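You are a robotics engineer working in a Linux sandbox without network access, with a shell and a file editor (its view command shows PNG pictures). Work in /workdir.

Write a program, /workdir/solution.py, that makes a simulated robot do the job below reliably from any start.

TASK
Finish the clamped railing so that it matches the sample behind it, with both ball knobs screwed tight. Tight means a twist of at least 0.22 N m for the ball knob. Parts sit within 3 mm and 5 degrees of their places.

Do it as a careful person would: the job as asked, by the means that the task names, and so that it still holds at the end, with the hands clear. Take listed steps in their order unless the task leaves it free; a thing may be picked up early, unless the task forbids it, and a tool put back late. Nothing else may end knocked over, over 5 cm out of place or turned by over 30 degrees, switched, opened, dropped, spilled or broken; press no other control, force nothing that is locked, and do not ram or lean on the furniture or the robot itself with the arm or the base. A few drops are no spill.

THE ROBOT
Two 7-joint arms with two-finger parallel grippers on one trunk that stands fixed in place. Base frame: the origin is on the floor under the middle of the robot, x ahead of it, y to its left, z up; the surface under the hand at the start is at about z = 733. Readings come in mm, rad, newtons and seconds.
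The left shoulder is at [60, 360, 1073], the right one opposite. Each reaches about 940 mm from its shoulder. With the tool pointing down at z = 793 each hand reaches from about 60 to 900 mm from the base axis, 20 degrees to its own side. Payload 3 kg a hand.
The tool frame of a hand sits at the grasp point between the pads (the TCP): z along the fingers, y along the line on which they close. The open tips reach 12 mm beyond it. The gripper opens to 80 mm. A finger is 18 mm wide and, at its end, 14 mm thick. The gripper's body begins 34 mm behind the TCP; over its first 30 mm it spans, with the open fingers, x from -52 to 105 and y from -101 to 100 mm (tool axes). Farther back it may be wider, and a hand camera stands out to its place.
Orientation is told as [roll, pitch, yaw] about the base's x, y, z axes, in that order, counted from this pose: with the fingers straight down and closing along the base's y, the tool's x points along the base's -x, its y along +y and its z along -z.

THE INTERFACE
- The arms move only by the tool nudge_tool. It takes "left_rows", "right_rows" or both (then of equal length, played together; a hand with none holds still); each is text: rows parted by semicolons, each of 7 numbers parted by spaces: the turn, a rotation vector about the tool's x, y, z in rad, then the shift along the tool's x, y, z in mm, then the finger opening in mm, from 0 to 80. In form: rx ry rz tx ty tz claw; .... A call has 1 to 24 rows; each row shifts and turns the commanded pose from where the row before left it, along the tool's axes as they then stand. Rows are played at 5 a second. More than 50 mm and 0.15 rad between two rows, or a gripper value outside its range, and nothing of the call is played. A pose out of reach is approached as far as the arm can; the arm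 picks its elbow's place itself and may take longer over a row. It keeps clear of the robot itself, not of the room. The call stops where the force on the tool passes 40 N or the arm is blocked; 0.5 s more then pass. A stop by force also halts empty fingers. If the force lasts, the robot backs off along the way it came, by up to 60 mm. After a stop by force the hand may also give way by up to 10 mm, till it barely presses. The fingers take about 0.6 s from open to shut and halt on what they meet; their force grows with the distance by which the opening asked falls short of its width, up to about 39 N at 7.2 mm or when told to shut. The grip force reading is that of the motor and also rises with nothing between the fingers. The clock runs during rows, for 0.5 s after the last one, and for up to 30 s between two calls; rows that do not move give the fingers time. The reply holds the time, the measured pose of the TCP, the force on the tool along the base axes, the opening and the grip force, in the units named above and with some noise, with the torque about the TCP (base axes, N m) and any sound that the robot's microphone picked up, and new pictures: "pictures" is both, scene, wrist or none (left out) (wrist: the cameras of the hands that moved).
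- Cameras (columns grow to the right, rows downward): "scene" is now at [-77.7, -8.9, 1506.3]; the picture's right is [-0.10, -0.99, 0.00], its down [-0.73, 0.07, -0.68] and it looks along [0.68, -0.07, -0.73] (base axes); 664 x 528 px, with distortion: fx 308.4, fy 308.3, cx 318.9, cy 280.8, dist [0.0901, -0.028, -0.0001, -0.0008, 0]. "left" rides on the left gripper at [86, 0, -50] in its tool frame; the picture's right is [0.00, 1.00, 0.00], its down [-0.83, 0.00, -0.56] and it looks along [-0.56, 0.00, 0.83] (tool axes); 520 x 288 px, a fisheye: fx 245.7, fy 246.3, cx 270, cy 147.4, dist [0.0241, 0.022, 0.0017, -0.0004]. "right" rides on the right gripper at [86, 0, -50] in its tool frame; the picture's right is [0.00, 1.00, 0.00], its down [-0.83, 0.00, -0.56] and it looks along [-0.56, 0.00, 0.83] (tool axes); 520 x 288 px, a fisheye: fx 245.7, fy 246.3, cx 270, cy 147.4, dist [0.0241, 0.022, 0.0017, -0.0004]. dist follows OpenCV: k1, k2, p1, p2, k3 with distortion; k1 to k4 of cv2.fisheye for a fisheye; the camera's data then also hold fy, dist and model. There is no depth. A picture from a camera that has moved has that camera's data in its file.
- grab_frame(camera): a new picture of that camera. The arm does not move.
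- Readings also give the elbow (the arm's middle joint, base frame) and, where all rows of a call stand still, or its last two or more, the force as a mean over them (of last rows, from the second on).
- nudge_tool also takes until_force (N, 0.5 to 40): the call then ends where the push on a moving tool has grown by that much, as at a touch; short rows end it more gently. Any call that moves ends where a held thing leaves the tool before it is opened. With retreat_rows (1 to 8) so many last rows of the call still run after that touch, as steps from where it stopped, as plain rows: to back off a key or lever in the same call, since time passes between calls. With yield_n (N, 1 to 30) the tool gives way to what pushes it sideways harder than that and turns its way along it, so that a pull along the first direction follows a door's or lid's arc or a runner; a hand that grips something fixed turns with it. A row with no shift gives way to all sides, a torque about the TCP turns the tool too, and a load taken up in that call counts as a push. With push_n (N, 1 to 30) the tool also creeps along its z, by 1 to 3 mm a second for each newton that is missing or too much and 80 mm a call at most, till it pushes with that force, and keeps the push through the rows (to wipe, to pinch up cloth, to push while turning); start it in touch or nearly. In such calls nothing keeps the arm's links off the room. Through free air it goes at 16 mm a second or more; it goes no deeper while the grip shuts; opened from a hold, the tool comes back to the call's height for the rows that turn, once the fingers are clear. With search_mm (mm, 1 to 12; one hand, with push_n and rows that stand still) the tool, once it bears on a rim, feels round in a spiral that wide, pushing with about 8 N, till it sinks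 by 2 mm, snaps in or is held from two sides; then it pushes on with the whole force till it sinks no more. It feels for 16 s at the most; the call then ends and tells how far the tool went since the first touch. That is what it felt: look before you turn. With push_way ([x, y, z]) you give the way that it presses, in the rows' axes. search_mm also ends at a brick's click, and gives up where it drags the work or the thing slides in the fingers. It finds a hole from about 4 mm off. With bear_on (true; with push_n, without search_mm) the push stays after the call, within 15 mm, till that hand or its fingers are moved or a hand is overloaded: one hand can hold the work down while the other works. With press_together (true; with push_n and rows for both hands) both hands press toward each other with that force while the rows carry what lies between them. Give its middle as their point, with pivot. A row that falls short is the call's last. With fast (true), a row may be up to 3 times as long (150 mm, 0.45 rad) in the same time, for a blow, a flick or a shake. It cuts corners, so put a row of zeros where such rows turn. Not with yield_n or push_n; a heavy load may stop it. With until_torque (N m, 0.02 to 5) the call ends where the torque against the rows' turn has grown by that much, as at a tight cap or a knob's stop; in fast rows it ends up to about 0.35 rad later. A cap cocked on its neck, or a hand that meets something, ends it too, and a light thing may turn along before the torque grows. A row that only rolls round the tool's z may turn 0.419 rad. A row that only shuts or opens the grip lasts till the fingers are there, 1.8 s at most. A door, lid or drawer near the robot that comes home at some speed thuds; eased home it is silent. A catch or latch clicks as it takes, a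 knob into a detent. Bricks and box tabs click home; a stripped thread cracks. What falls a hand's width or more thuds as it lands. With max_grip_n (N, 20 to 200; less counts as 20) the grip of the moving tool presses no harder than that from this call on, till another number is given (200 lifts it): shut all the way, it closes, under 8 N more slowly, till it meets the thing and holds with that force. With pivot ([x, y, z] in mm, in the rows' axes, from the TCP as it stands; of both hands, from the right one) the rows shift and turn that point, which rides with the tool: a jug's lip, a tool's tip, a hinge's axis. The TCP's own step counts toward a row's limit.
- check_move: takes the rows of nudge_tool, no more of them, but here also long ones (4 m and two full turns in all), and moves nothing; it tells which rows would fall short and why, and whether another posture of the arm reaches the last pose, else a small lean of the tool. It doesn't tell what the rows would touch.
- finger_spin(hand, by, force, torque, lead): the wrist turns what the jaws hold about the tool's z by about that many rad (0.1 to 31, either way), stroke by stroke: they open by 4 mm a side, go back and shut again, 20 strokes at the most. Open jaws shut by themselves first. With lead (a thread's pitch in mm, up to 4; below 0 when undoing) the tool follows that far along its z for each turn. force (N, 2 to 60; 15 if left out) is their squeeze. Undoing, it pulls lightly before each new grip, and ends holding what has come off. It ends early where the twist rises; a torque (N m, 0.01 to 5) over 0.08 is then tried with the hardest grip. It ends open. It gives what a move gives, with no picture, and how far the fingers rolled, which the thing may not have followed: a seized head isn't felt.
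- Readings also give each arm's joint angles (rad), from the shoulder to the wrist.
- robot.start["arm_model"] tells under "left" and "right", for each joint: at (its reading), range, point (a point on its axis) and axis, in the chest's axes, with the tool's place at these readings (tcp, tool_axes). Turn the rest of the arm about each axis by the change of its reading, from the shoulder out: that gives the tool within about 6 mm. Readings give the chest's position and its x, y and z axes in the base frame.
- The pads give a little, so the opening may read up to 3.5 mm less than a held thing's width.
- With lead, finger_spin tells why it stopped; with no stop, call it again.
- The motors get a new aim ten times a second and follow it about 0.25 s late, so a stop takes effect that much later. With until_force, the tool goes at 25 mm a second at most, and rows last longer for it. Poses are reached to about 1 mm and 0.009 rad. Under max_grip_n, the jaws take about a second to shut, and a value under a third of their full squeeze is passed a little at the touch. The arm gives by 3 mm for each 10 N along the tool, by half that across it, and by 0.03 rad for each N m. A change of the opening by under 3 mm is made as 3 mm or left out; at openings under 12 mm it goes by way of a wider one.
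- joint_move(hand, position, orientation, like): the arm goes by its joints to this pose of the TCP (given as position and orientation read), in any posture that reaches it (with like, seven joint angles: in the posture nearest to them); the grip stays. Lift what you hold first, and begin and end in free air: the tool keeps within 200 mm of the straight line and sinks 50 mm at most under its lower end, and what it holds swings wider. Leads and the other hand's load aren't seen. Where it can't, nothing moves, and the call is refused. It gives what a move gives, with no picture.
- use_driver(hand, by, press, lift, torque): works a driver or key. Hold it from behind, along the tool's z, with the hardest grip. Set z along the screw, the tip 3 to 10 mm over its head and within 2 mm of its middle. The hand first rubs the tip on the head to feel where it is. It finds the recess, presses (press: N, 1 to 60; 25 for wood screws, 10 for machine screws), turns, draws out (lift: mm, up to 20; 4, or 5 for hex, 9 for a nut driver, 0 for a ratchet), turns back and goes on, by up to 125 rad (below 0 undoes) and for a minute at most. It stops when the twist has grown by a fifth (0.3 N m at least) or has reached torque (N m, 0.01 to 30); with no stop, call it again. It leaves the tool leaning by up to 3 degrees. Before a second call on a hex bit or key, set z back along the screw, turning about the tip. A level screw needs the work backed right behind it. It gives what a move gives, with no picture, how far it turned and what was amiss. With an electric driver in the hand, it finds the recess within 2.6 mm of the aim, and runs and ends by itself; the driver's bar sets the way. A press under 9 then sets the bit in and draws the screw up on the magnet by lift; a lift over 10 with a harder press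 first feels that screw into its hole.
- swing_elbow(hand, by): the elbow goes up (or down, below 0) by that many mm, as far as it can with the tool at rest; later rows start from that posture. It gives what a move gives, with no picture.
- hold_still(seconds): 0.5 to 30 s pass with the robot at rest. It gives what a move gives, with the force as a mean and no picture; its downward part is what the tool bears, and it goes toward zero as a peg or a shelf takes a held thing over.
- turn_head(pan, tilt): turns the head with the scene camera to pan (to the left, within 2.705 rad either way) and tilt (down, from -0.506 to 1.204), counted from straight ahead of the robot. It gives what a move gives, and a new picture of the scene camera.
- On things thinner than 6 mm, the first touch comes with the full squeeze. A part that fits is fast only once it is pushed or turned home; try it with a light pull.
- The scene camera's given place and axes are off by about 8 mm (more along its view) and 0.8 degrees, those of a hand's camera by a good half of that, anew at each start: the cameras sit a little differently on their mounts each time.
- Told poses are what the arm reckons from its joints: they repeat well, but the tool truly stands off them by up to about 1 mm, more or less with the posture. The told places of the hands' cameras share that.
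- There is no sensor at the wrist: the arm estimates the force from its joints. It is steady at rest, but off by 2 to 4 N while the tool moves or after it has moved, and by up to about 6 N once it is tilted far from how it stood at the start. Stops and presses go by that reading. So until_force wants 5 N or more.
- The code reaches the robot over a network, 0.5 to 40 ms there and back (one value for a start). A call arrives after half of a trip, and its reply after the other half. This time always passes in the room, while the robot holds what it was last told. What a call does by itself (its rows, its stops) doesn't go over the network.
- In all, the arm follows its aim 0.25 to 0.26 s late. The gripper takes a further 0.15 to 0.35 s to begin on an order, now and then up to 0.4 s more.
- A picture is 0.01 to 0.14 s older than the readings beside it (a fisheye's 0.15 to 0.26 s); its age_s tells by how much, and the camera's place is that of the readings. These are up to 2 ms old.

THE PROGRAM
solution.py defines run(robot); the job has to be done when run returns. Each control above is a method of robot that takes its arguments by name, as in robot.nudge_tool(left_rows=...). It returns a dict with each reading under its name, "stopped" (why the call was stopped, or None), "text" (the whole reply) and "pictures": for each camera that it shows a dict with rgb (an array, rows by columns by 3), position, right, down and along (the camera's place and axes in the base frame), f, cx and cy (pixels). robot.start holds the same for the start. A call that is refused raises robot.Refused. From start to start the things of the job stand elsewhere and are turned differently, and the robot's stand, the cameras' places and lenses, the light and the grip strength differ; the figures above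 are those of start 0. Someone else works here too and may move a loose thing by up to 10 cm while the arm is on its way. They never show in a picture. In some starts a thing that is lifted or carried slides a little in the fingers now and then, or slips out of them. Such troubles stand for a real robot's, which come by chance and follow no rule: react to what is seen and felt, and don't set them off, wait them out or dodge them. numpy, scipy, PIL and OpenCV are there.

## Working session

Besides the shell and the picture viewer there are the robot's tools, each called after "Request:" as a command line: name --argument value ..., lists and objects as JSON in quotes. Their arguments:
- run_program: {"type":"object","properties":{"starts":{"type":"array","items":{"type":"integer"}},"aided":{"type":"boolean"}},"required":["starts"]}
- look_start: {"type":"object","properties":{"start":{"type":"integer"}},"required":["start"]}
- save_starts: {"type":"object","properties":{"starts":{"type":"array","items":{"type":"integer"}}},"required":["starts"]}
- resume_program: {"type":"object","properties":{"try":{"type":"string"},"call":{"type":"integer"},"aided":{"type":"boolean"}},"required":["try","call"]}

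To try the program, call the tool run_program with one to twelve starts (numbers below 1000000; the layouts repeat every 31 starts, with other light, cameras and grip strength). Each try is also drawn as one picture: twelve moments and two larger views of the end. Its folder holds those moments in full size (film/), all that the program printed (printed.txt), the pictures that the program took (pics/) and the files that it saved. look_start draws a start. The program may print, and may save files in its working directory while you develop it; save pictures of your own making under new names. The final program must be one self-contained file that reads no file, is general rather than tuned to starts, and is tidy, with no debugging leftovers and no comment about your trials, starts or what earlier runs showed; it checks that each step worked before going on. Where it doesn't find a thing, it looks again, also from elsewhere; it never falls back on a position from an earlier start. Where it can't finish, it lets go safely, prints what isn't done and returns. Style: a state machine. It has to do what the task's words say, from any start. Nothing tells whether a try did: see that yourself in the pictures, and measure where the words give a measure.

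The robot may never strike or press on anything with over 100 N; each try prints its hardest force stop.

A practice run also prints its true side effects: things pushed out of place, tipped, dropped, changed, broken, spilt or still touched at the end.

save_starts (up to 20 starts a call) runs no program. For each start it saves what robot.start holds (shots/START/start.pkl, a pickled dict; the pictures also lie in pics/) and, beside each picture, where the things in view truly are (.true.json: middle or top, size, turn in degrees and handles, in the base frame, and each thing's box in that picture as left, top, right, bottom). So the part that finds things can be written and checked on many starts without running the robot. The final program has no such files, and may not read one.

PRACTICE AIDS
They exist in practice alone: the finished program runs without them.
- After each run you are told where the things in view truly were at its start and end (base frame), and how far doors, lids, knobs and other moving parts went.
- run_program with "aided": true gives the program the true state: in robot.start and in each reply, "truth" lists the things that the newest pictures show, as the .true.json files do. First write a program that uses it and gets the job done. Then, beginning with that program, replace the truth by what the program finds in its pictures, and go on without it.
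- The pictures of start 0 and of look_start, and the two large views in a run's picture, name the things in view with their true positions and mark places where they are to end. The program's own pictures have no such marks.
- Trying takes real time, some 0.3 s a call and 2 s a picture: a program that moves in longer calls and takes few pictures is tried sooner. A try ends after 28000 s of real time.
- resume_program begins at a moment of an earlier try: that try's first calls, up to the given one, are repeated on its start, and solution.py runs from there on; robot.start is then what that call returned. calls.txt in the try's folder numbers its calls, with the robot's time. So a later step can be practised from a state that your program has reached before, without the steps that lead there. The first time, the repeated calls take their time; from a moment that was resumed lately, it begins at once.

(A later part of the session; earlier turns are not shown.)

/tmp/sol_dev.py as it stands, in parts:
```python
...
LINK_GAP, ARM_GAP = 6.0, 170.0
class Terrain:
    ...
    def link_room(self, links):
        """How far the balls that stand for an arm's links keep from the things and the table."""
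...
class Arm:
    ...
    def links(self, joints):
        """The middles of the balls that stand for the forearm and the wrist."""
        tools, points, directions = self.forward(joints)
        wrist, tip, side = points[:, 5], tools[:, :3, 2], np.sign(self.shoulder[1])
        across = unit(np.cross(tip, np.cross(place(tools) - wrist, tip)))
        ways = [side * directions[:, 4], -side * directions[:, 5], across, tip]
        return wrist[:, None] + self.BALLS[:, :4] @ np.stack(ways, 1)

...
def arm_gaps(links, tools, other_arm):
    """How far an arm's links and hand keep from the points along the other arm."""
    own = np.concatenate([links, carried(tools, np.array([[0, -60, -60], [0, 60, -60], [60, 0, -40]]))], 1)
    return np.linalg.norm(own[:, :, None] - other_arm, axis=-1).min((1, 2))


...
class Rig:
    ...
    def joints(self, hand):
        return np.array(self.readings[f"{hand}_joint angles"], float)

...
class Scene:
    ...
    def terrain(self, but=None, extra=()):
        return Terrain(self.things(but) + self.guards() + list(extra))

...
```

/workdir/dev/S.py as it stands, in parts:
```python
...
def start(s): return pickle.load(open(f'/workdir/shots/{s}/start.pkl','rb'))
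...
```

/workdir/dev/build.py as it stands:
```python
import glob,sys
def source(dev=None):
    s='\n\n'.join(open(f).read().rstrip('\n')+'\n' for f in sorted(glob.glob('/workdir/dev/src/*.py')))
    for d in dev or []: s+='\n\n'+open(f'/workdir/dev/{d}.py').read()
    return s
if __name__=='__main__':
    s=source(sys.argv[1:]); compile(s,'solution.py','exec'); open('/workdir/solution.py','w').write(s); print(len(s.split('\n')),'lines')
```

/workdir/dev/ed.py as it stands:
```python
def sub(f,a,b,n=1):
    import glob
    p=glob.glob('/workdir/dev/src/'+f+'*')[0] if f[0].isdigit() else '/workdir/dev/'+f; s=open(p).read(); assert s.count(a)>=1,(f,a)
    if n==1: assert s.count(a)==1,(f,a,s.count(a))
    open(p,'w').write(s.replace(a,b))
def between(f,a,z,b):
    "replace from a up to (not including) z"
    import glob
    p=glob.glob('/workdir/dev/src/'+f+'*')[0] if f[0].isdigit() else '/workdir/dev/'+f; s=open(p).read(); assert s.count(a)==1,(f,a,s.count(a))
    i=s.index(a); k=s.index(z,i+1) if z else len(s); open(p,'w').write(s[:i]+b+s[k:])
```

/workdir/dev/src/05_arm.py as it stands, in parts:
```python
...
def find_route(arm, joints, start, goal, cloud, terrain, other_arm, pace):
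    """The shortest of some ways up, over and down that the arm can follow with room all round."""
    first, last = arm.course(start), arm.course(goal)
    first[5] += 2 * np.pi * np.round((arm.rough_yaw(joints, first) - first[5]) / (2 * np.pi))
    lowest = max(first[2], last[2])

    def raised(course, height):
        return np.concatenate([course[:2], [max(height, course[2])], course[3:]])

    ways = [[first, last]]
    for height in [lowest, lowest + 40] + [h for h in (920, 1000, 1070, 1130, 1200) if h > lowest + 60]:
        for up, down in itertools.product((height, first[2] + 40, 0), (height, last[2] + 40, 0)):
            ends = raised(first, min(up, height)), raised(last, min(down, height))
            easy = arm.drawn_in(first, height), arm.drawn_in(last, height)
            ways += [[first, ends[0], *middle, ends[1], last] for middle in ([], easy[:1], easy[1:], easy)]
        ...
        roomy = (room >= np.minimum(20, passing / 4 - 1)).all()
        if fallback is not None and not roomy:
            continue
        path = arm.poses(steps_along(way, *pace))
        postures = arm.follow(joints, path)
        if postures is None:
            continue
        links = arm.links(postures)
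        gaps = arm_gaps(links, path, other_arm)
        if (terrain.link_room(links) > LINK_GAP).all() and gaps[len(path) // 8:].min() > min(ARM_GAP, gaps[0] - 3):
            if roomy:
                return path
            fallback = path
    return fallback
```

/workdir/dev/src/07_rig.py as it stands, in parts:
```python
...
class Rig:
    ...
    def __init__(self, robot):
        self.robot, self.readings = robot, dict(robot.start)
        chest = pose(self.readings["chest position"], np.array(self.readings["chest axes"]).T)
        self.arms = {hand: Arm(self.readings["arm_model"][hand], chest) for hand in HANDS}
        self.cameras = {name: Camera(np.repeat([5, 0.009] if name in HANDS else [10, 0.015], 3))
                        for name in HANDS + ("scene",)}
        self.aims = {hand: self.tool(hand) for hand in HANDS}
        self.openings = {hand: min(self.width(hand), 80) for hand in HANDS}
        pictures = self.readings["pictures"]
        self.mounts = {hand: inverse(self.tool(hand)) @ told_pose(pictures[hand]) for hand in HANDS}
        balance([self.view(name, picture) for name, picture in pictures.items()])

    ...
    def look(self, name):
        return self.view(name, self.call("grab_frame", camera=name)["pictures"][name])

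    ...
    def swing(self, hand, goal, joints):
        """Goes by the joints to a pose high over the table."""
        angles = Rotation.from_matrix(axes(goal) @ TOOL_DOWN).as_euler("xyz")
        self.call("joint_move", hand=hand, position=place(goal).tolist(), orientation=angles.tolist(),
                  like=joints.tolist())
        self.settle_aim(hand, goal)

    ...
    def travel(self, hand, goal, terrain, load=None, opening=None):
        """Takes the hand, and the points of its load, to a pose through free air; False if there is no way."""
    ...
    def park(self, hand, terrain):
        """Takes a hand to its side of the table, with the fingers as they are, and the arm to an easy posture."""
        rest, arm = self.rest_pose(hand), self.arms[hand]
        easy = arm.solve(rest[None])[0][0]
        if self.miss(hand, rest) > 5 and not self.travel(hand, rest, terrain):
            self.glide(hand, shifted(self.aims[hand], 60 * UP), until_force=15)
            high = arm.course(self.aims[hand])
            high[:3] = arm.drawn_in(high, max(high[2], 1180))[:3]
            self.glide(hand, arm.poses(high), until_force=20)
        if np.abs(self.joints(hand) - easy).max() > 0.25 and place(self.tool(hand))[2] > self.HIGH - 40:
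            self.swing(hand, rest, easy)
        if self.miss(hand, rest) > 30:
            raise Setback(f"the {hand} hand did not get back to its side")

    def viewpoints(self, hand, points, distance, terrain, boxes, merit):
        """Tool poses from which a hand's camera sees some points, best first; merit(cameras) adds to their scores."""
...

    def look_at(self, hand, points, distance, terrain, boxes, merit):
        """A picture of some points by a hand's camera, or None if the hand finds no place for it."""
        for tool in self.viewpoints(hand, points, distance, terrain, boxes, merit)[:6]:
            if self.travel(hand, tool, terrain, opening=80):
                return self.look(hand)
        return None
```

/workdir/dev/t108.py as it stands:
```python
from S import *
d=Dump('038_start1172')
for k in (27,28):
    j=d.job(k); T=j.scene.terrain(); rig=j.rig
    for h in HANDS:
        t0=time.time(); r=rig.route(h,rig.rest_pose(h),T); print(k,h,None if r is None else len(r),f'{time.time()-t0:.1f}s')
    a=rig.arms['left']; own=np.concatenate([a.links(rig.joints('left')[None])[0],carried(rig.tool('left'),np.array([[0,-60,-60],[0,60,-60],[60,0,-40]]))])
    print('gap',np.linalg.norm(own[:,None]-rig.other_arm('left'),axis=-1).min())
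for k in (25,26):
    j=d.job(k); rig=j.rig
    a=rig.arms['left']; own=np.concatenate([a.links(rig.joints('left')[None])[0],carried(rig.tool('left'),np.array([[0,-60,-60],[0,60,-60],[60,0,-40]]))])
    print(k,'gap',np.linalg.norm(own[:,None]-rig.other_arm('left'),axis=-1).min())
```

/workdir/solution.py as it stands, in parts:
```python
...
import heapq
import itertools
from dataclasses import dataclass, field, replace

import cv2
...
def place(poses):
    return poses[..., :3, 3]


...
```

```bash
cd /workdir/dev; export OMP_NUM_THREADS=1 OPENBLAS_NUM_THREADS=1; cat > e203.py <<'E'
from ed import *
sub('05','''        gaps = arm_gaps(links, path, other_arm)
        if (terrain.link_room(links) > LINK_GAP).all() and gaps[len(path) // 8:].min() > min(ARM_GAP, gaps[0] - 3):
''','''        gaps = arm_gaps(links, path, other_arm)[len(path) // 8:]
        if (terrain.link_room(links) > LINK_GAP).all() and (gaps > least_gap).all():
''')
sub('05','''    lowest = max(first[2], last[2])
''','''    lowest = max(first[2], last[2])
    least_gap = min(ARM_GAP, arm_gaps(arm.links(joints[None]), start[None], other_arm)[0] - 5)
''')
E
python3 e203.py; python3 t108.py; python3 rs.py 038_start1172 199; cd ..; python3 dev/build.py tail_log tail_state; sed -n 195,204p runs/038_start1172/calls.txt
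```

```text
27 left None 0.5s
27 right 20 0.1s
gap 152.73618883107451
28 left None 0.4s
28 right None 0.6s
gap 103.2853274326568
25 gap 465.4032479532099
26 gap 186.92763875261906
choose 199 9812
2573 lines
195 556.6 s nudge_tool
196 558.7 s nudge_tool
197 561.0 s nudge_tool
198 561.1 s grab_frame
199 561.1 s grab_frame
200 565.0 s nudge_tool
201 568.1 s nudge_tool
202 569.5 s nudge_tool
203 571.2 s nudge_tool
204 572.0 s nudge_tool
```

Request:
resume_program --try "038_start1172" --call 199

```text
start 1172: the program ran to its end; ended at 1354 s after 211 calls; force stops 0; side effects: none; picture: runs/039_start1172/film.png
truly, at the start (base frame, mm): brown vase baluster middle [728.0, 306.0, 749.0], turned -48.0 degrees; teal bobbin baluster middle [760.0, -410.0, 828.0], turned -90.0 degrees; brown vase baluster middle [613.0, 11.0, 749.0], turned 174.0 degrees; teal bobbin baluster middle [830.0, -410.0, 828.0], turned -90.0 degrees; brown vase baluster middle [855.0, -22.0, 749.0], turned -13.0 degrees; top rail middle [699.0, -35.0, 746.0], turned -95.0 degrees; ball knob middle [577.0, -239.0, 757.0], turned -112.0 degrees; ball knob middle [632.0, -490.0, 757.0], turned -128.0 degrees
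truly, at the end (base frame, mm): brown vase baluster middle [790.0, -101.0, 844.0], turned 105.0 degrees; teal bobbin baluster middle [790.0, -44.0, 844.0], turned -129.0 degrees; brown vase baluster middle [790.0, 12.0, 844.0], turned 133.0 degrees; teal bobbin baluster middle [790.0, -156.0, 844.0], turned -41.0 degrees; brown vase baluster middle [789.0, -213.0, 844.0], turned 150.0 degrees; top rail middle [790.0, -99.0, 932.0], turned -90.0 degrees; ball knob middle [790.0, -278.0, 969.0], turned -130.0 degrees; ball knob middle [790.0, 78.0, 969.0], turned 145.0 degrees
The railing is finished and both ball knobs are tight.
```

```bash
cd /workdir; cat runs/02[5-9]*/printed.txt runs/03*/printed.txt | grep "^Setback" | sed 's/stopped in row [0-9]*//; s/brown baluster\|teal baluster\|top rail\|ball knob/X/; s/left\|right/H/g; s/[0-9.]\+/N/g' | cut -c1-130 | sort | uniq -c | sort -rn; ls -d runs/02[5-9]* runs/03* | wc -l; grep -l "fell short\|did not get back" runs/*/printed.txt
```

```text
     30 Setback: joint_move was refused: it found no way there; nothing movedN
     29 Setback: the H hand did not get there:  (H hand): the held thing H the tool; the commanded pose is now the measured oneN
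     26 Setback: the hand met something over the XN
     26 Setback: the X did not come up:  (H hand): the held thing H the tool; the commanded pose is now the measured oneN
     13 Setback: the fingers met something beside the XN
     13 Setback: the X is no longer where it wasN
     10 Setback: the cameras do not agree on where the frame isN
     10 Setback: the X, or a thing beside it, is no longer where it wasN
      7 Setback: the fingertips did not find the top of the XN
      7 Setback: the X did not stay where it was laidN
      6 Setback: the X did not follow the fingertipsN
      4 Setback: something is in the way under the XN
      2 Setback: the X does not sit in its placeN
      2 Setback: a X is not seen where it wasN
      1 Setback: there is no way to the XN
      1 Setback: the X met somethingN
      1 Setback: the X lies too far askew in the fingersN
      1 Setback: the X does not go into its placeN
      1 Setback: the X does not come tightN
      1 Setback: the H hand did not get there: it fell shortN
      1 Setback: the H hand did not get there:  (H hand): the force on the tool passed its limit at N N (the readings are from after the s
121
runs/032_start1051/printed.txt
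```

```bash
cd /workdir; grep -c "met something over" runs/02[5-9]*/printed.txt runs/03*/printed.txt | grep -v ":0"; echo; grep -c "fingers met something" runs/02[5-9]*/printed.txt runs/03*/printed.txt | grep -v ":0"; cat runs/032_start1051/printed.txt; ls runs/032_start1051; grep -B6 -A4 "fell short" runs/032_start1051/log.txt | cut -c1-200
```

```text
runs/026_start12/printed.txt:26

runs/025_start18/printed.txt:1
runs/027_start58/printed.txt:10
runs/035_start1075/printed.txt:2
Setback: the right hand did not get there: it fell short.
The railing is finished and both ball knobs are tight.
calls.txt
dump.pkl
film
film.png
log.txt
pics
printed.txt
solution.py
[245s c89]       fit#20 fitted VASE [34] sup 1.00 n 39 err 1.2 moved [-0.   0.3  0.2] 0.5
[248s c91]     nudge_tool right {'until_force': 8} -> stopped in row 8 (right hand): the force on the tool changed by as much as was asked; the commanded pose now lies on the row's line, as far along 
[248s c91]     lower -> -0.9
[255s c95]       fit#21 refit VASE [35] sup 0.94 n 143 err 0.4 moved [ 0.7  2.7 -0.1] 4.0
[255s c95] CHOOSE
[263s c99] PICK brown baluster [430.7 242.6 749.6] r(71,45,t0)o50s2.2 seat  
[273s c101] SETBACK the right hand did not get there: it fell short
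[273s c101] BACK_OFF
[282s c105] SURVEY
[325s c124] CHOOSE
[325s c125] PICK brown baluster [430.2 241.2 748. ] r(71,45,t0)o50s1.4 seat  
```

```bash
cd /workdir/dev; export OMP_NUM_THREADS=1 OPENBLAS_NUM_THREADS=1; cat > e204.py <<'E'
from ed import *
sub('01','''import itertools
''','''import itertools
from contextlib import suppress
''')
sub('07','''            self.swing(hand, rest, easy)
''','''            with suppress(Setback):
                self.swing(hand, rest, easy)
''')
sub('07','''        self.robot, self.readings = robot, dict(robot.start)
''','''        self.robot, self.readings, self.bad_viewpoints = robot, dict(robot.start), []
''')
between('07','''    def look_at(''',None,'''    def look_at(self, hand, points, distance, terrain, boxes, merit):
        """A picture of some points by a hand's camera, or None if the hand finds no place for it."""
        tools = self.viewpoints(hand, points, distance, terrain, boxes, merit)
        for bad in self.bad_viewpoints:
            tools = tools[np.linalg.norm(place(tools) - bad, axis=1) > 10]
        for tool in tools[:6]:
            try:
                if self.travel(hand, tool, terrain, opening=80):
                    return self.look(hand)
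            except Setback:
                self.bad_viewpoints.append(place(tool))
                raise
        return None
''')
E
python3 e204.py; sed -n 150,215p src/07_rig.py; cd ..; python3 dev/build.py; awk 'length>120' solution.py | wc -l; python3 -m pyflakes solution.py 2>&1 | head
```

```text
            stopped = self.glide(hand, goal)
        if stopped or self.miss(hand, goal) > 4:
            raise Setback(f"the {hand} hand did not get there: {stopped or 'it fell short'}")
        return True

    def rest_pose(self, hand):
        arm = self.arms[hand]
        side = np.sign(arm.shoulder[1])
        return arm.poses(np.array([arm.shoulder[0] + 330, arm.shoulder[1] + side * 230, self.HIGH, 0, 0, side * 0.3]))

    def park(self, hand, terrain):
        """Takes a hand to its side of the table, with the fingers as they are, and the arm to an easy posture."""
        rest, arm = self.rest_pose(hand), self.arms[hand]
        easy = arm.solve(rest[None])[0][0]
        if self.miss(hand, rest) > 5 and not self.travel(hand, rest, terrain):
            self.glide(hand, shifted(self.aims[hand], 60 * UP), until_force=15)
            high = arm.course(self.aims[hand])
            high[:3] = arm.drawn_in(high, max(high[2], 1180))[:3]
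            self.glide(hand, arm.poses(high), until_force=20)
        if np.abs(self.joints(hand) - easy).max() > 0.25 and place(self.tool(hand))[2] > self.HIGH - 40:
            with suppress(Setback):
                self.swing(hand, rest, easy)
        if self.miss(hand, rest) > 30:
            raise Setback(f"the {hand} hand did not get back to its side")

    def viewpoints(self, hand, points, distance, terrain, boxes, merit):
        """Tool poses from which a hand's camera sees some points, best first; merit(cameras) adds to their scores."""
        arm, target = self.arms[hand], points.mean(0)
        leans = [(0, 0)] + [size * yawed(a)[:2, 0] for size in (0.3, 0.6) for a in np.arange(6) * np.pi / 3]
        course = np.array([[0, 0, 0, *lean, yaw] for lean in leans for yaw in np.arange(12) * np.pi / 6])
        rotations = axes(arm.poses(course))
        sight = rotations @ unit(np.array([-0.46, 0, 0.89]))
        ranges = distance * np.array([1, 1.25, 1.55, 1.9])[:, None, None]
        tools = pose(target - ranges * sight - rotations @ place(HAND_CAMERA), rotations).reshape(-1, 4, 4)
        tools = tools[(place(tools)[:, 0] > 300) & (terrain.room(carried(tools, hand_cloud(hand, 80)[::2])) >= 20)
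                      & (place(tools)[:, 2] > TABLE + 90)]
        if len(tools):
            joints, slack = arm.solve(tools)
            links, other = arm.links(joints), self.other_arm(hand)
            rising = np.concatenate([other, other + 70 * UP])
            clear = (terrain.link_room(links) > 25) & (arm_gaps(links, tools, rising) > ARM_GAP)
            tools = tools[(slack > 0.15) & clear]
        if not len(tools):
            return tools
        cameras = tools @ HAND_CAMERA
        x, y, z = np.moveaxis(carried(inverse(cameras), points), -1, 0)
        seen = (np.abs(np.arctan2(x, np.hypot(y, z))) < 0.85) & (np.abs(np.arctan2(y, z) + 0.08) < 0.43)
        seen &= ~hidden(place(cameras)[:, None], points, boxes)
        score = 4 * seen.mean(1) - 1.5 * np.log(np.linalg.norm(place(cameras) - target, axis=1) / distance)
        score -= 0.5 * angle_between(tools[:, :3, 2], -UP)
        detour = (arm.course(tools) - arm.course(self.aims[hand])) * [1, 1, 1, 200, 200, 150]
        score -= np.linalg.norm(detour, axis=1) / 900
        return tools[np.argsort(-score - merit(cameras))]

    def look_at(self, hand, points, distance, terrain, boxes, merit):
        """A picture of some points by a hand's camera, or None if the hand finds no place for it."""
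        tools = self.viewpoints(hand, points, distance, terrain, boxes, merit)
        for bad in self.bad_viewpoints:
            tools = tools[np.linalg.norm(place(tools) - bad, axis=1) > 10]
        for tool in tools[:6]:
            try:
                if self.travel(hand, tool, terrain, opening=80):
                    return self.look(hand)
            except Setback:
                self.bad_viewpoints.append(place(tool))
                raise
2498 lines
0
python3.13: No module named pyflakes
```

```bash
cd /workdir/dev; export OMP_NUM_THREADS=1 OPENBLAS_NUM_THREADS=1; (time python3 t18.py $(seq 0 30)) > /tmp/dry_v14.txt 2>&1; cut -c1-330 /tmp/dry_v14.txt
```

```text
Still running in the background as job /tmp/bash_jobs.1000/32dfe72f4d0f (pid 3110).
```

```bash
cut -c1-300 /tmp/dry_v14.txt | awk '{print $1, $(NF-1), $NF}' | tr '\n' ';'; cat /tmp/dry_v14.txt | awk '{print $1, $(NF-1), $NF}' | tr '\n' ';'
```

```text
0 DONE 60s;1 DONE 135s;2 DONE 14s;3 DONE 33s;4 DONE 130s;5 DONE 18s;6 DONE 22s;7 DONE 32s;8 DONE 39s;9 DONE 21s;10 DONE 24s;11 DONE 19s;12 DONE 85s;13 DONE 88s;14 DONE 16s;15 DONE 20s;16 DONE 37s;17 DONE 11s;18 DONE 17s;19 DONE 207s;20 DONE 79s;21 DONE 73s;0 DONE 60s;1 DONE 135s;2 DONE 14s;3 DONE 33s;4 DONE 130s;5 DONE 18s;6 DONE 22s;7 DONE 32s;8 DONE 39s;9 DONE 21s;10 DONE 24s;11 DONE 19s;12 DONE 85s;13 DONE 88s;14 DONE 16s;15 DONE 20s;16 DONE 37s;17 DONE 11s;18 DONE 17s;19 DONE 207s;20 DONE 79s;21 DONE 73s;
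```

```bash
cat /tmp/dry_v14.txt | awk '{print $1, $(NF-1), $NF}' | tr '\n' ';'; echo; grep "^25 " /tmp/dry_v14.txt | cut -c1-900; cd /workdir; rm -rf /tmp/src_v14; cp -r dev/src /tmp/src_v14; python3 dev/build.py; grep -n "open(\|pickle\|_log" solution.py | head; md5sum solution.py
```

```text
0 DONE 60s;1 DONE 135s;2 DONE 14s;3 DONE 33s;4 DONE 130s;5 DONE 18s;6 DONE 22s;7 DONE 32s;8 DONE 39s;9 DONE 21s;10 DONE 24s;11 DONE 19s;12 DONE 85s;13 DONE 88s;14 DONE 16s;15 DONE 20s;16 DONE 37s;17 DONE 11s;18 DONE 17s;19 DONE 207s;20 DONE 79s;21 DONE 73s;22 DONE 21s;23 DONE 41s;24 DONE 20s;25 DONE 197s;26 DONE 23s;27 DONE 128s;28 DONE 101s;29 DONE 19s;30 DONE 12s;
25 tor_ SHOVE[  4. -38.]brr(37,29,t-2)o0s0.2 SHOVE[12. -3.]brr(68,-14,t2)o0s0.6 SHOVE[ -7. -60.]brr(37,29,t-2)o0s1.2 brr(36,0,t-12)o21s-0.7_ brr> brl_ brr> brr_ brl> ter> ter> tor> bar> bar_ bal> DONE 197s
2498 lines
a423a317df1a81c14fc46b7e1ccc4dfa  solution.pyawk: cmd. line:1: (FILENAME=- FNR=32) fatal: attempt to access field -1
```

Request:
run_program --starts '[1117,1120,1128,1129,1135,1143,1144,1136]'

```text
start 1117: the program ran to its end; ended at 1244 s after 379 calls; force stops 0; side effects: none; picture: runs/040_start1117/film.png
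truly, at the start (base frame, mm): brown vase baluster middle [828.0, 330.0, 749.0], turned -107.0 degrees; teal bobbin baluster middle [660.0, -310.0, 828.0], turned -90.0 degrees; brown vase baluster middle [519.0, 285.0, 749.0], turned -155.0 degrees; teal bobbin baluster middle [730.0, -310.0, 828.0], turned -90.0 degrees; brown vase baluster middle [799.0, -90.0, 749.0], turned -19.0 degrees; top rail middle [561.0, -32.0, 746.0], turned -73.0 degrees; ball knob middle [517.0, -275.0, 757.0], turned -87.0 degrees; ball knob middle [484.0, -357.0, 757.0], turned -65.0 degrees
truly, at the end (base frame, mm): brown vase baluster middle [690.0, 0.0, 844.0], turned 10.0 degrees; teal bobbin baluster middle [690.0, -56.0, 844.0], turned -52.0 degrees; brown vase baluster middle [690.0, 111.0, 844.0], turned 75.0 degrees; teal bobbin baluster middle [691.0, 56.0, 844.0], turned -47.0 degrees; brown vase baluster middle [690.0, -112.0, 844.0], turned 118.0 degrees; top rail middle [691.0, -1.0, 932.0], turned -90.0 degrees; ball knob middle [690.0, 178.0, 969.0], turned -60.0 degrees; ball knob middle [690.0, -178.0, 969.0], turned -53.0 degrees
The railing is finished and both ball knobs are tight.

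start 1120: the program ran to its end; ended at 1182 s after 351 calls; force stops 0; side effects: none; picture: runs/040_start1120/film.png
truly, at the start (base frame, mm): brown vase baluster middle [523.0, 227.0, 749.0], turned 82.0 degrees; teal bobbin baluster middle [660.0, -310.0, 828.0], turned -90.0 degrees; brown vase baluster middle [735.0, -25.0, 749.0], turned -177.0 degrees; teal bobbin baluster middle [730.0, -310.0, 828.0], turned -90.0 degrees; brown vase baluster middle [418.0, 82.0, 749.0], turned 142.0 degrees; top rail middle [578.0, -30.0, 746.0], turned -89.0 degrees; ball knob middle [467.0, -188.0, 757.0], turned -71.0 degrees; ball knob middle [508.0, -294.0, 757.0], turned -133.0 degrees
truly, at the end (base frame, mm): brown vase baluster middle [690.0, 0.0, 844.0], turned -43.0 degrees; teal bobbin baluster middle [690.0, 56.0, 844.0], turned -45.0 degrees; brown vase baluster middle [690.0, 111.0, 844.0], turned -153.0 degrees; teal bobbin baluster middle [690.0, -56.0, 844.0], turned -46.0 degrees; brown vase baluster middle [690.0, -113.0, 844.0], turned -141.0 degrees; top rail middle [690.0, -1.0, 932.0], turned -90.0 degrees; ball knob middle [690.0, -178.0, 969.0], turned -78.0 degrees; ball knob middle [690.0, 178.0, 969.0], turned -103.0 degrees
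The railing is finished and both ball knobs are tight.

start 1128: the program ran to its end; ended at 1278 s after 413 calls; force stops 0; side effects: none; picture: runs/040_start1128/film.png
truly, at the start (base frame, mm): brown vase baluster middle [611.0, 202.0, 749.0], turned 49.0 degrees; teal bobbin baluster middle [710.0, -360.0, 828.0], turned -90.0 degrees; brown vase baluster middle [795.0, 56.0, 749.0], turned -172.0 degrees; teal bobbin baluster middle [780.0, -360.0, 828.0], turned -90.0 degrees; brown vase baluster middle [674.0, 318.0, 749.0], turned -69.0 degrees; top rail middle [634.0, -59.0, 746.0], turned -90.0 degrees; ball knob middle [571.0, -306.0, 757.0], turned -115.0 degrees; ball knob middle [713.0, -440.0, 757.0], turned -105.0 degrees
truly, at the end (base frame, mm): brown vase baluster middle [740.0, 61.0, 844.0], turned 116.0 degrees; teal bobbin baluster middle [740.0, 6.0, 844.0], turned -41.0 degrees; brown vase baluster middle [740.0, -162.0, 844.0], turned 126.0 degrees; teal bobbin baluster middle [739.0, -106.0, 844.0], turned -48.0 degrees; brown vase baluster middle [739.0, -51.0, 844.0], turned 44.0 degrees; top rail middle [740.0, -49.0, 932.0], turned -90.0 degrees; ball knob middle [740.0, -228.0, 969.0], turned -107.0 degrees; ball knob middle [740.0, 128.0, 969.0], turned -63.0 degrees
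Setback: the brown baluster did not stay where it was laid.
The railing is finished and both ball knobs are tight.

start 1129: the program ran to its end; ended at 1301 s after 438 calls; force stops 0; side effects: none; picture: runs/040_start1129/film.png
truly, at the start (base frame, mm): brown vase baluster middle [645.0, -76.0, 749.0], turned 176.0 degrees; teal bobbin baluster middle [660.0, -360.0, 828.0], turned -90.0 degrees; brown vase baluster middle [586.0, 5.0, 760.0], turned 117.0 degrees; teal bobbin baluster middle [730.0, -360.0, 828.0], turned -90.0 degrees; brown vase baluster middle [829.0, 71.0, 749.0], turned -76.0 degrees; top rail middle [532.0, -81.0, 746.0], turned -90.0 degrees; ball knob middle [602.0, -305.0, 757.0], turned -113.0 degrees; ball knob middle [681.0, -458.0, 757.0], turned -68.0 degrees
truly, at the end (base frame, mm): brown vase baluster middle [690.0, 62.0, 844.0], turned 157.0 degrees; teal bobbin baluster middle [690.0, -106.0, 844.0], turned -47.0 degrees; brown vase baluster middle [690.0, -50.0, 844.0], turned 157.0 degrees; teal bobbin baluster middle [690.0, 6.0, 844.0], turned -46.0 degrees; brown vase baluster middle [690.0, -162.0, 844.0], turned -13.0 degrees; top rail middle [691.0, -51.0, 932.0], turned -90.0 degrees; ball knob middle [690.0, -228.0, 969.0], turned -109.0 degrees; ball knob middle [690.0, 128.0, 969.0], turned 14.0 degrees
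Setback: the ball knob did not stay where it was laid.
The railing is finished and both ball knobs are tight.

start 1135: the program ran to its end; ended at 1643 s after 403 calls; force stops 0; side effects: none; picture: runs/040_start1135/film.png
truly, at the start (base frame, mm): brown vase baluster middle [596.0, 156.0, 749.0], turned -90.0 degrees; teal bobbin baluster middle [660.0, -510.0, 828.0], turned -90.0 degrees; brown vase baluster middle [754.0, 170.0, 749.0], turned -112.0 degrees; teal bobbin baluster middle [730.0, -510.0, 828.0], turned -90.0 degrees; brown vase baluster middle [796.0, 26.0, 749.0], turned -127.0 degrees; top rail middle [511.0, -122.0, 746.0], turned 65.0 degrees; ball knob middle [552.0, -367.0, 757.0], turned -6.0 degrees; ball knob middle [506.0, -434.0, 757.0], turned -146.0 degrees
truly, at the end (base frame, mm): brown vase baluster middle [691.0, -200.0, 844.0], turned 82.0 degrees; teal bobbin baluster middle [690.0, -144.0, 844.0], turned -25.0 degrees; brown vase baluster middle [690.0, -88.0, 844.0], turned -124.0 degrees; teal bobbin baluster middle [690.0, -256.0, 844.0], turned -30.0 degrees; brown vase baluster middle [690.0, -312.0, 844.0], turned -38.0 degrees; top rail middle [690.0, -200.0, 932.0], turned 90.0 degrees; ball knob middle [690.0, -378.0, 969.0], turned -16.0 degrees; ball knob middle [690.0, -22.0, 969.0], turned -118.0 degrees
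The railing is finished and both ball knobs are tight.

start 1143: the program ran to its end; ended at 1888 s after 551 calls; force stops 0; side effects: none; picture: runs/040_start1143/film.png
truly, at the start (base frame, mm): brown vase baluster middle [668.0, 274.0, 749.0], turned 92.0 degrees; teal bobbin baluster middle [710.0, -310.0, 828.0], turned -90.0 degrees; brown vase baluster middle [508.0, 210.0, 749.0], turned 125.0 degrees; teal bobbin baluster middle [780.0, -310.0, 828.0], turned -90.0 degrees; brown vase baluster middle [811.0, 18.0, 749.0], turned 9.0 degrees; top rail middle [586.0, 30.0, 746.0], turned -88.0 degrees; ball knob middle [616.0, -264.0, 757.0], turned -95.0 degrees; ball knob middle [601.0, -362.0, 757.0], turned -142.0 degrees
truly, at the end (base frame, mm): brown vase baluster middle [740.0, -113.0, 844.0], turned 35.0 degrees; teal bobbin baluster middle [740.0, -56.0, 844.0], turned -53.0 degrees; brown vase baluster middle [740.0, -1.0, 844.0], turned 76.0 degrees; teal bobbin baluster middle [740.0, 55.0, 844.0], turned 176.0 degrees; brown vase baluster middle [740.0, 112.0, 844.0], turned 7.0 degrees; top rail middle [740.0, 0.0, 932.0], turned -90.0 degrees; ball knob middle [740.0, -178.0, 969.0], turned -96.0 degrees; ball knob middle [740.0, 178.0, 969.0], turned -103.0 degrees
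The railing is finished and both ball knobs are tight.

start 1144: the program ran to its end; ended at 1964 s after 677 calls; force stops 0; side effects: none; picture: runs/040_start1144/film.png
truly, at the start (base frame, mm): brown vase baluster middle [614.0, 404.0, 749.0], turned 63.0 degrees; teal bobbin baluster middle [660.0, -310.0, 828.0], turned -90.0 degrees; brown vase baluster middle [839.0, 292.0, 749.0], turned -4.0 degrees; teal bobbin baluster middle [730.0, -310.0, 828.0], turned -90.0 degrees; brown vase baluster middle [640.0, 4.0, 749.0], turned -180.0 degrees; top rail middle [566.0, 61.0, 746.0], turned -90.0 degrees; ball knob middle [572.0, -275.0, 757.0], turned -82.0 degrees; ball knob middle [488.0, -270.0, 757.0], turned -106.0 degrees
truly, at the end (base frame, mm): brown vase baluster middle [690.0, -113.0, 844.0], turned 62.0 degrees; teal bobbin baluster middle [690.0, -56.0, 844.0], turned -53.0 degrees; brown vase baluster middle [690.0, 111.0, 844.0], turned 124.0 degrees; teal bobbin baluster middle [690.0, 56.0, 844.0], turned -150.0 degrees; brown vase baluster middle [690.0, 0.0, 844.0], turned 164.0 degrees; top rail middle [690.0, -1.0, 932.0], turned -90.0 degrees; ball knob middle [690.0, -178.0, 969.0], turned -83.0 degrees; ball knob middle [690.0, 178.0, 969.0], turned -71.0 degrees
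Setback: the brown baluster did not stay where it was laid.
Setback: the right hand did not get there: stopped in row 15 (right hand): the held thing left the tool; the commanded pose is now the measured one.
Setback: the hand met something over the teal baluster.
Setback: the top rail did not come up: stopped in row 9 (right hand): the held thing left the tool; the commanded pose is now the measured one.
Setback: the teal baluster did not stay where it was laid.
Setback: the ball knob is no longer where it was.
The railing is finished and both ball knobs are tight.

start 1136: the program ran to its end; ended at 1239 s after 561 calls; force stops 0; side effects: none; picture: runs/040_start1136/film.png
truly, at the start (base frame, mm): brown vase baluster middle [811.0, -13.0, 749.0], turned -168.0 degrees; teal bobbin baluster middle [710.0, -460.0, 828.0], turned -90.0 degrees; brown vase baluster middle [727.0, 108.0, 749.0], turned 95.0 degrees; teal bobbin baluster middle [780.0, -460.0, 828.0], turned -90.0 degrees; brown vase baluster middle [734.0, 255.0, 749.0], turned -78.0 degrees; top rail middle [613.0, -137.0, 746.0], turned -101.0 degrees; ball knob middle [505.0, -327.0, 757.0], turned -77.0 degrees; ball knob middle [583.0, -428.0, 757.0], turned -71.0 degrees
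truly, at the end (base frame, mm): brown vase baluster middle [740.0, -150.0, 844.0], turned 50.0 degrees; teal bobbin baluster middle [740.0, -94.0, 844.0], turned -39.0 degrees; brown vase baluster middle [739.0, -262.0, 844.0], turned 41.0 degrees; teal bobbin baluster middle [740.0, -207.0, 844.0], turned -42.0 degrees; brown vase baluster middle [740.0, -38.0, 844.0], turned 139.0 degrees; top rail middle [649.0, -171.0, 756.0], turned -95.0 degrees; ball knob middle [505.0, -327.0, 757.0], turned -77.0 degrees; ball knob middle [583.0, -428.0, 757.0], turned -71.0 degrees
Setback: the brown baluster did not come up: stopped in row 3 (right hand): the held thing left the tool; the commanded pose is now the measured one.
Setback: the brown baluster did not come up: stopped in row 7 (right hand): the held thing left the tool; the commanded pose is now the measured one.
Setback: the brown baluster did not come up: stopped in row 6 (left hand): the held thing left the tool; the commanded pose is now the measured one.
Setback: the right hand did not get there: stopped in row 10 (right hand): the held thing left the tool; the commanded pose is now the measured one.
Not done: a top rail is not in its place; a ball knob is not in its place; a ball knob is not in its place.
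```

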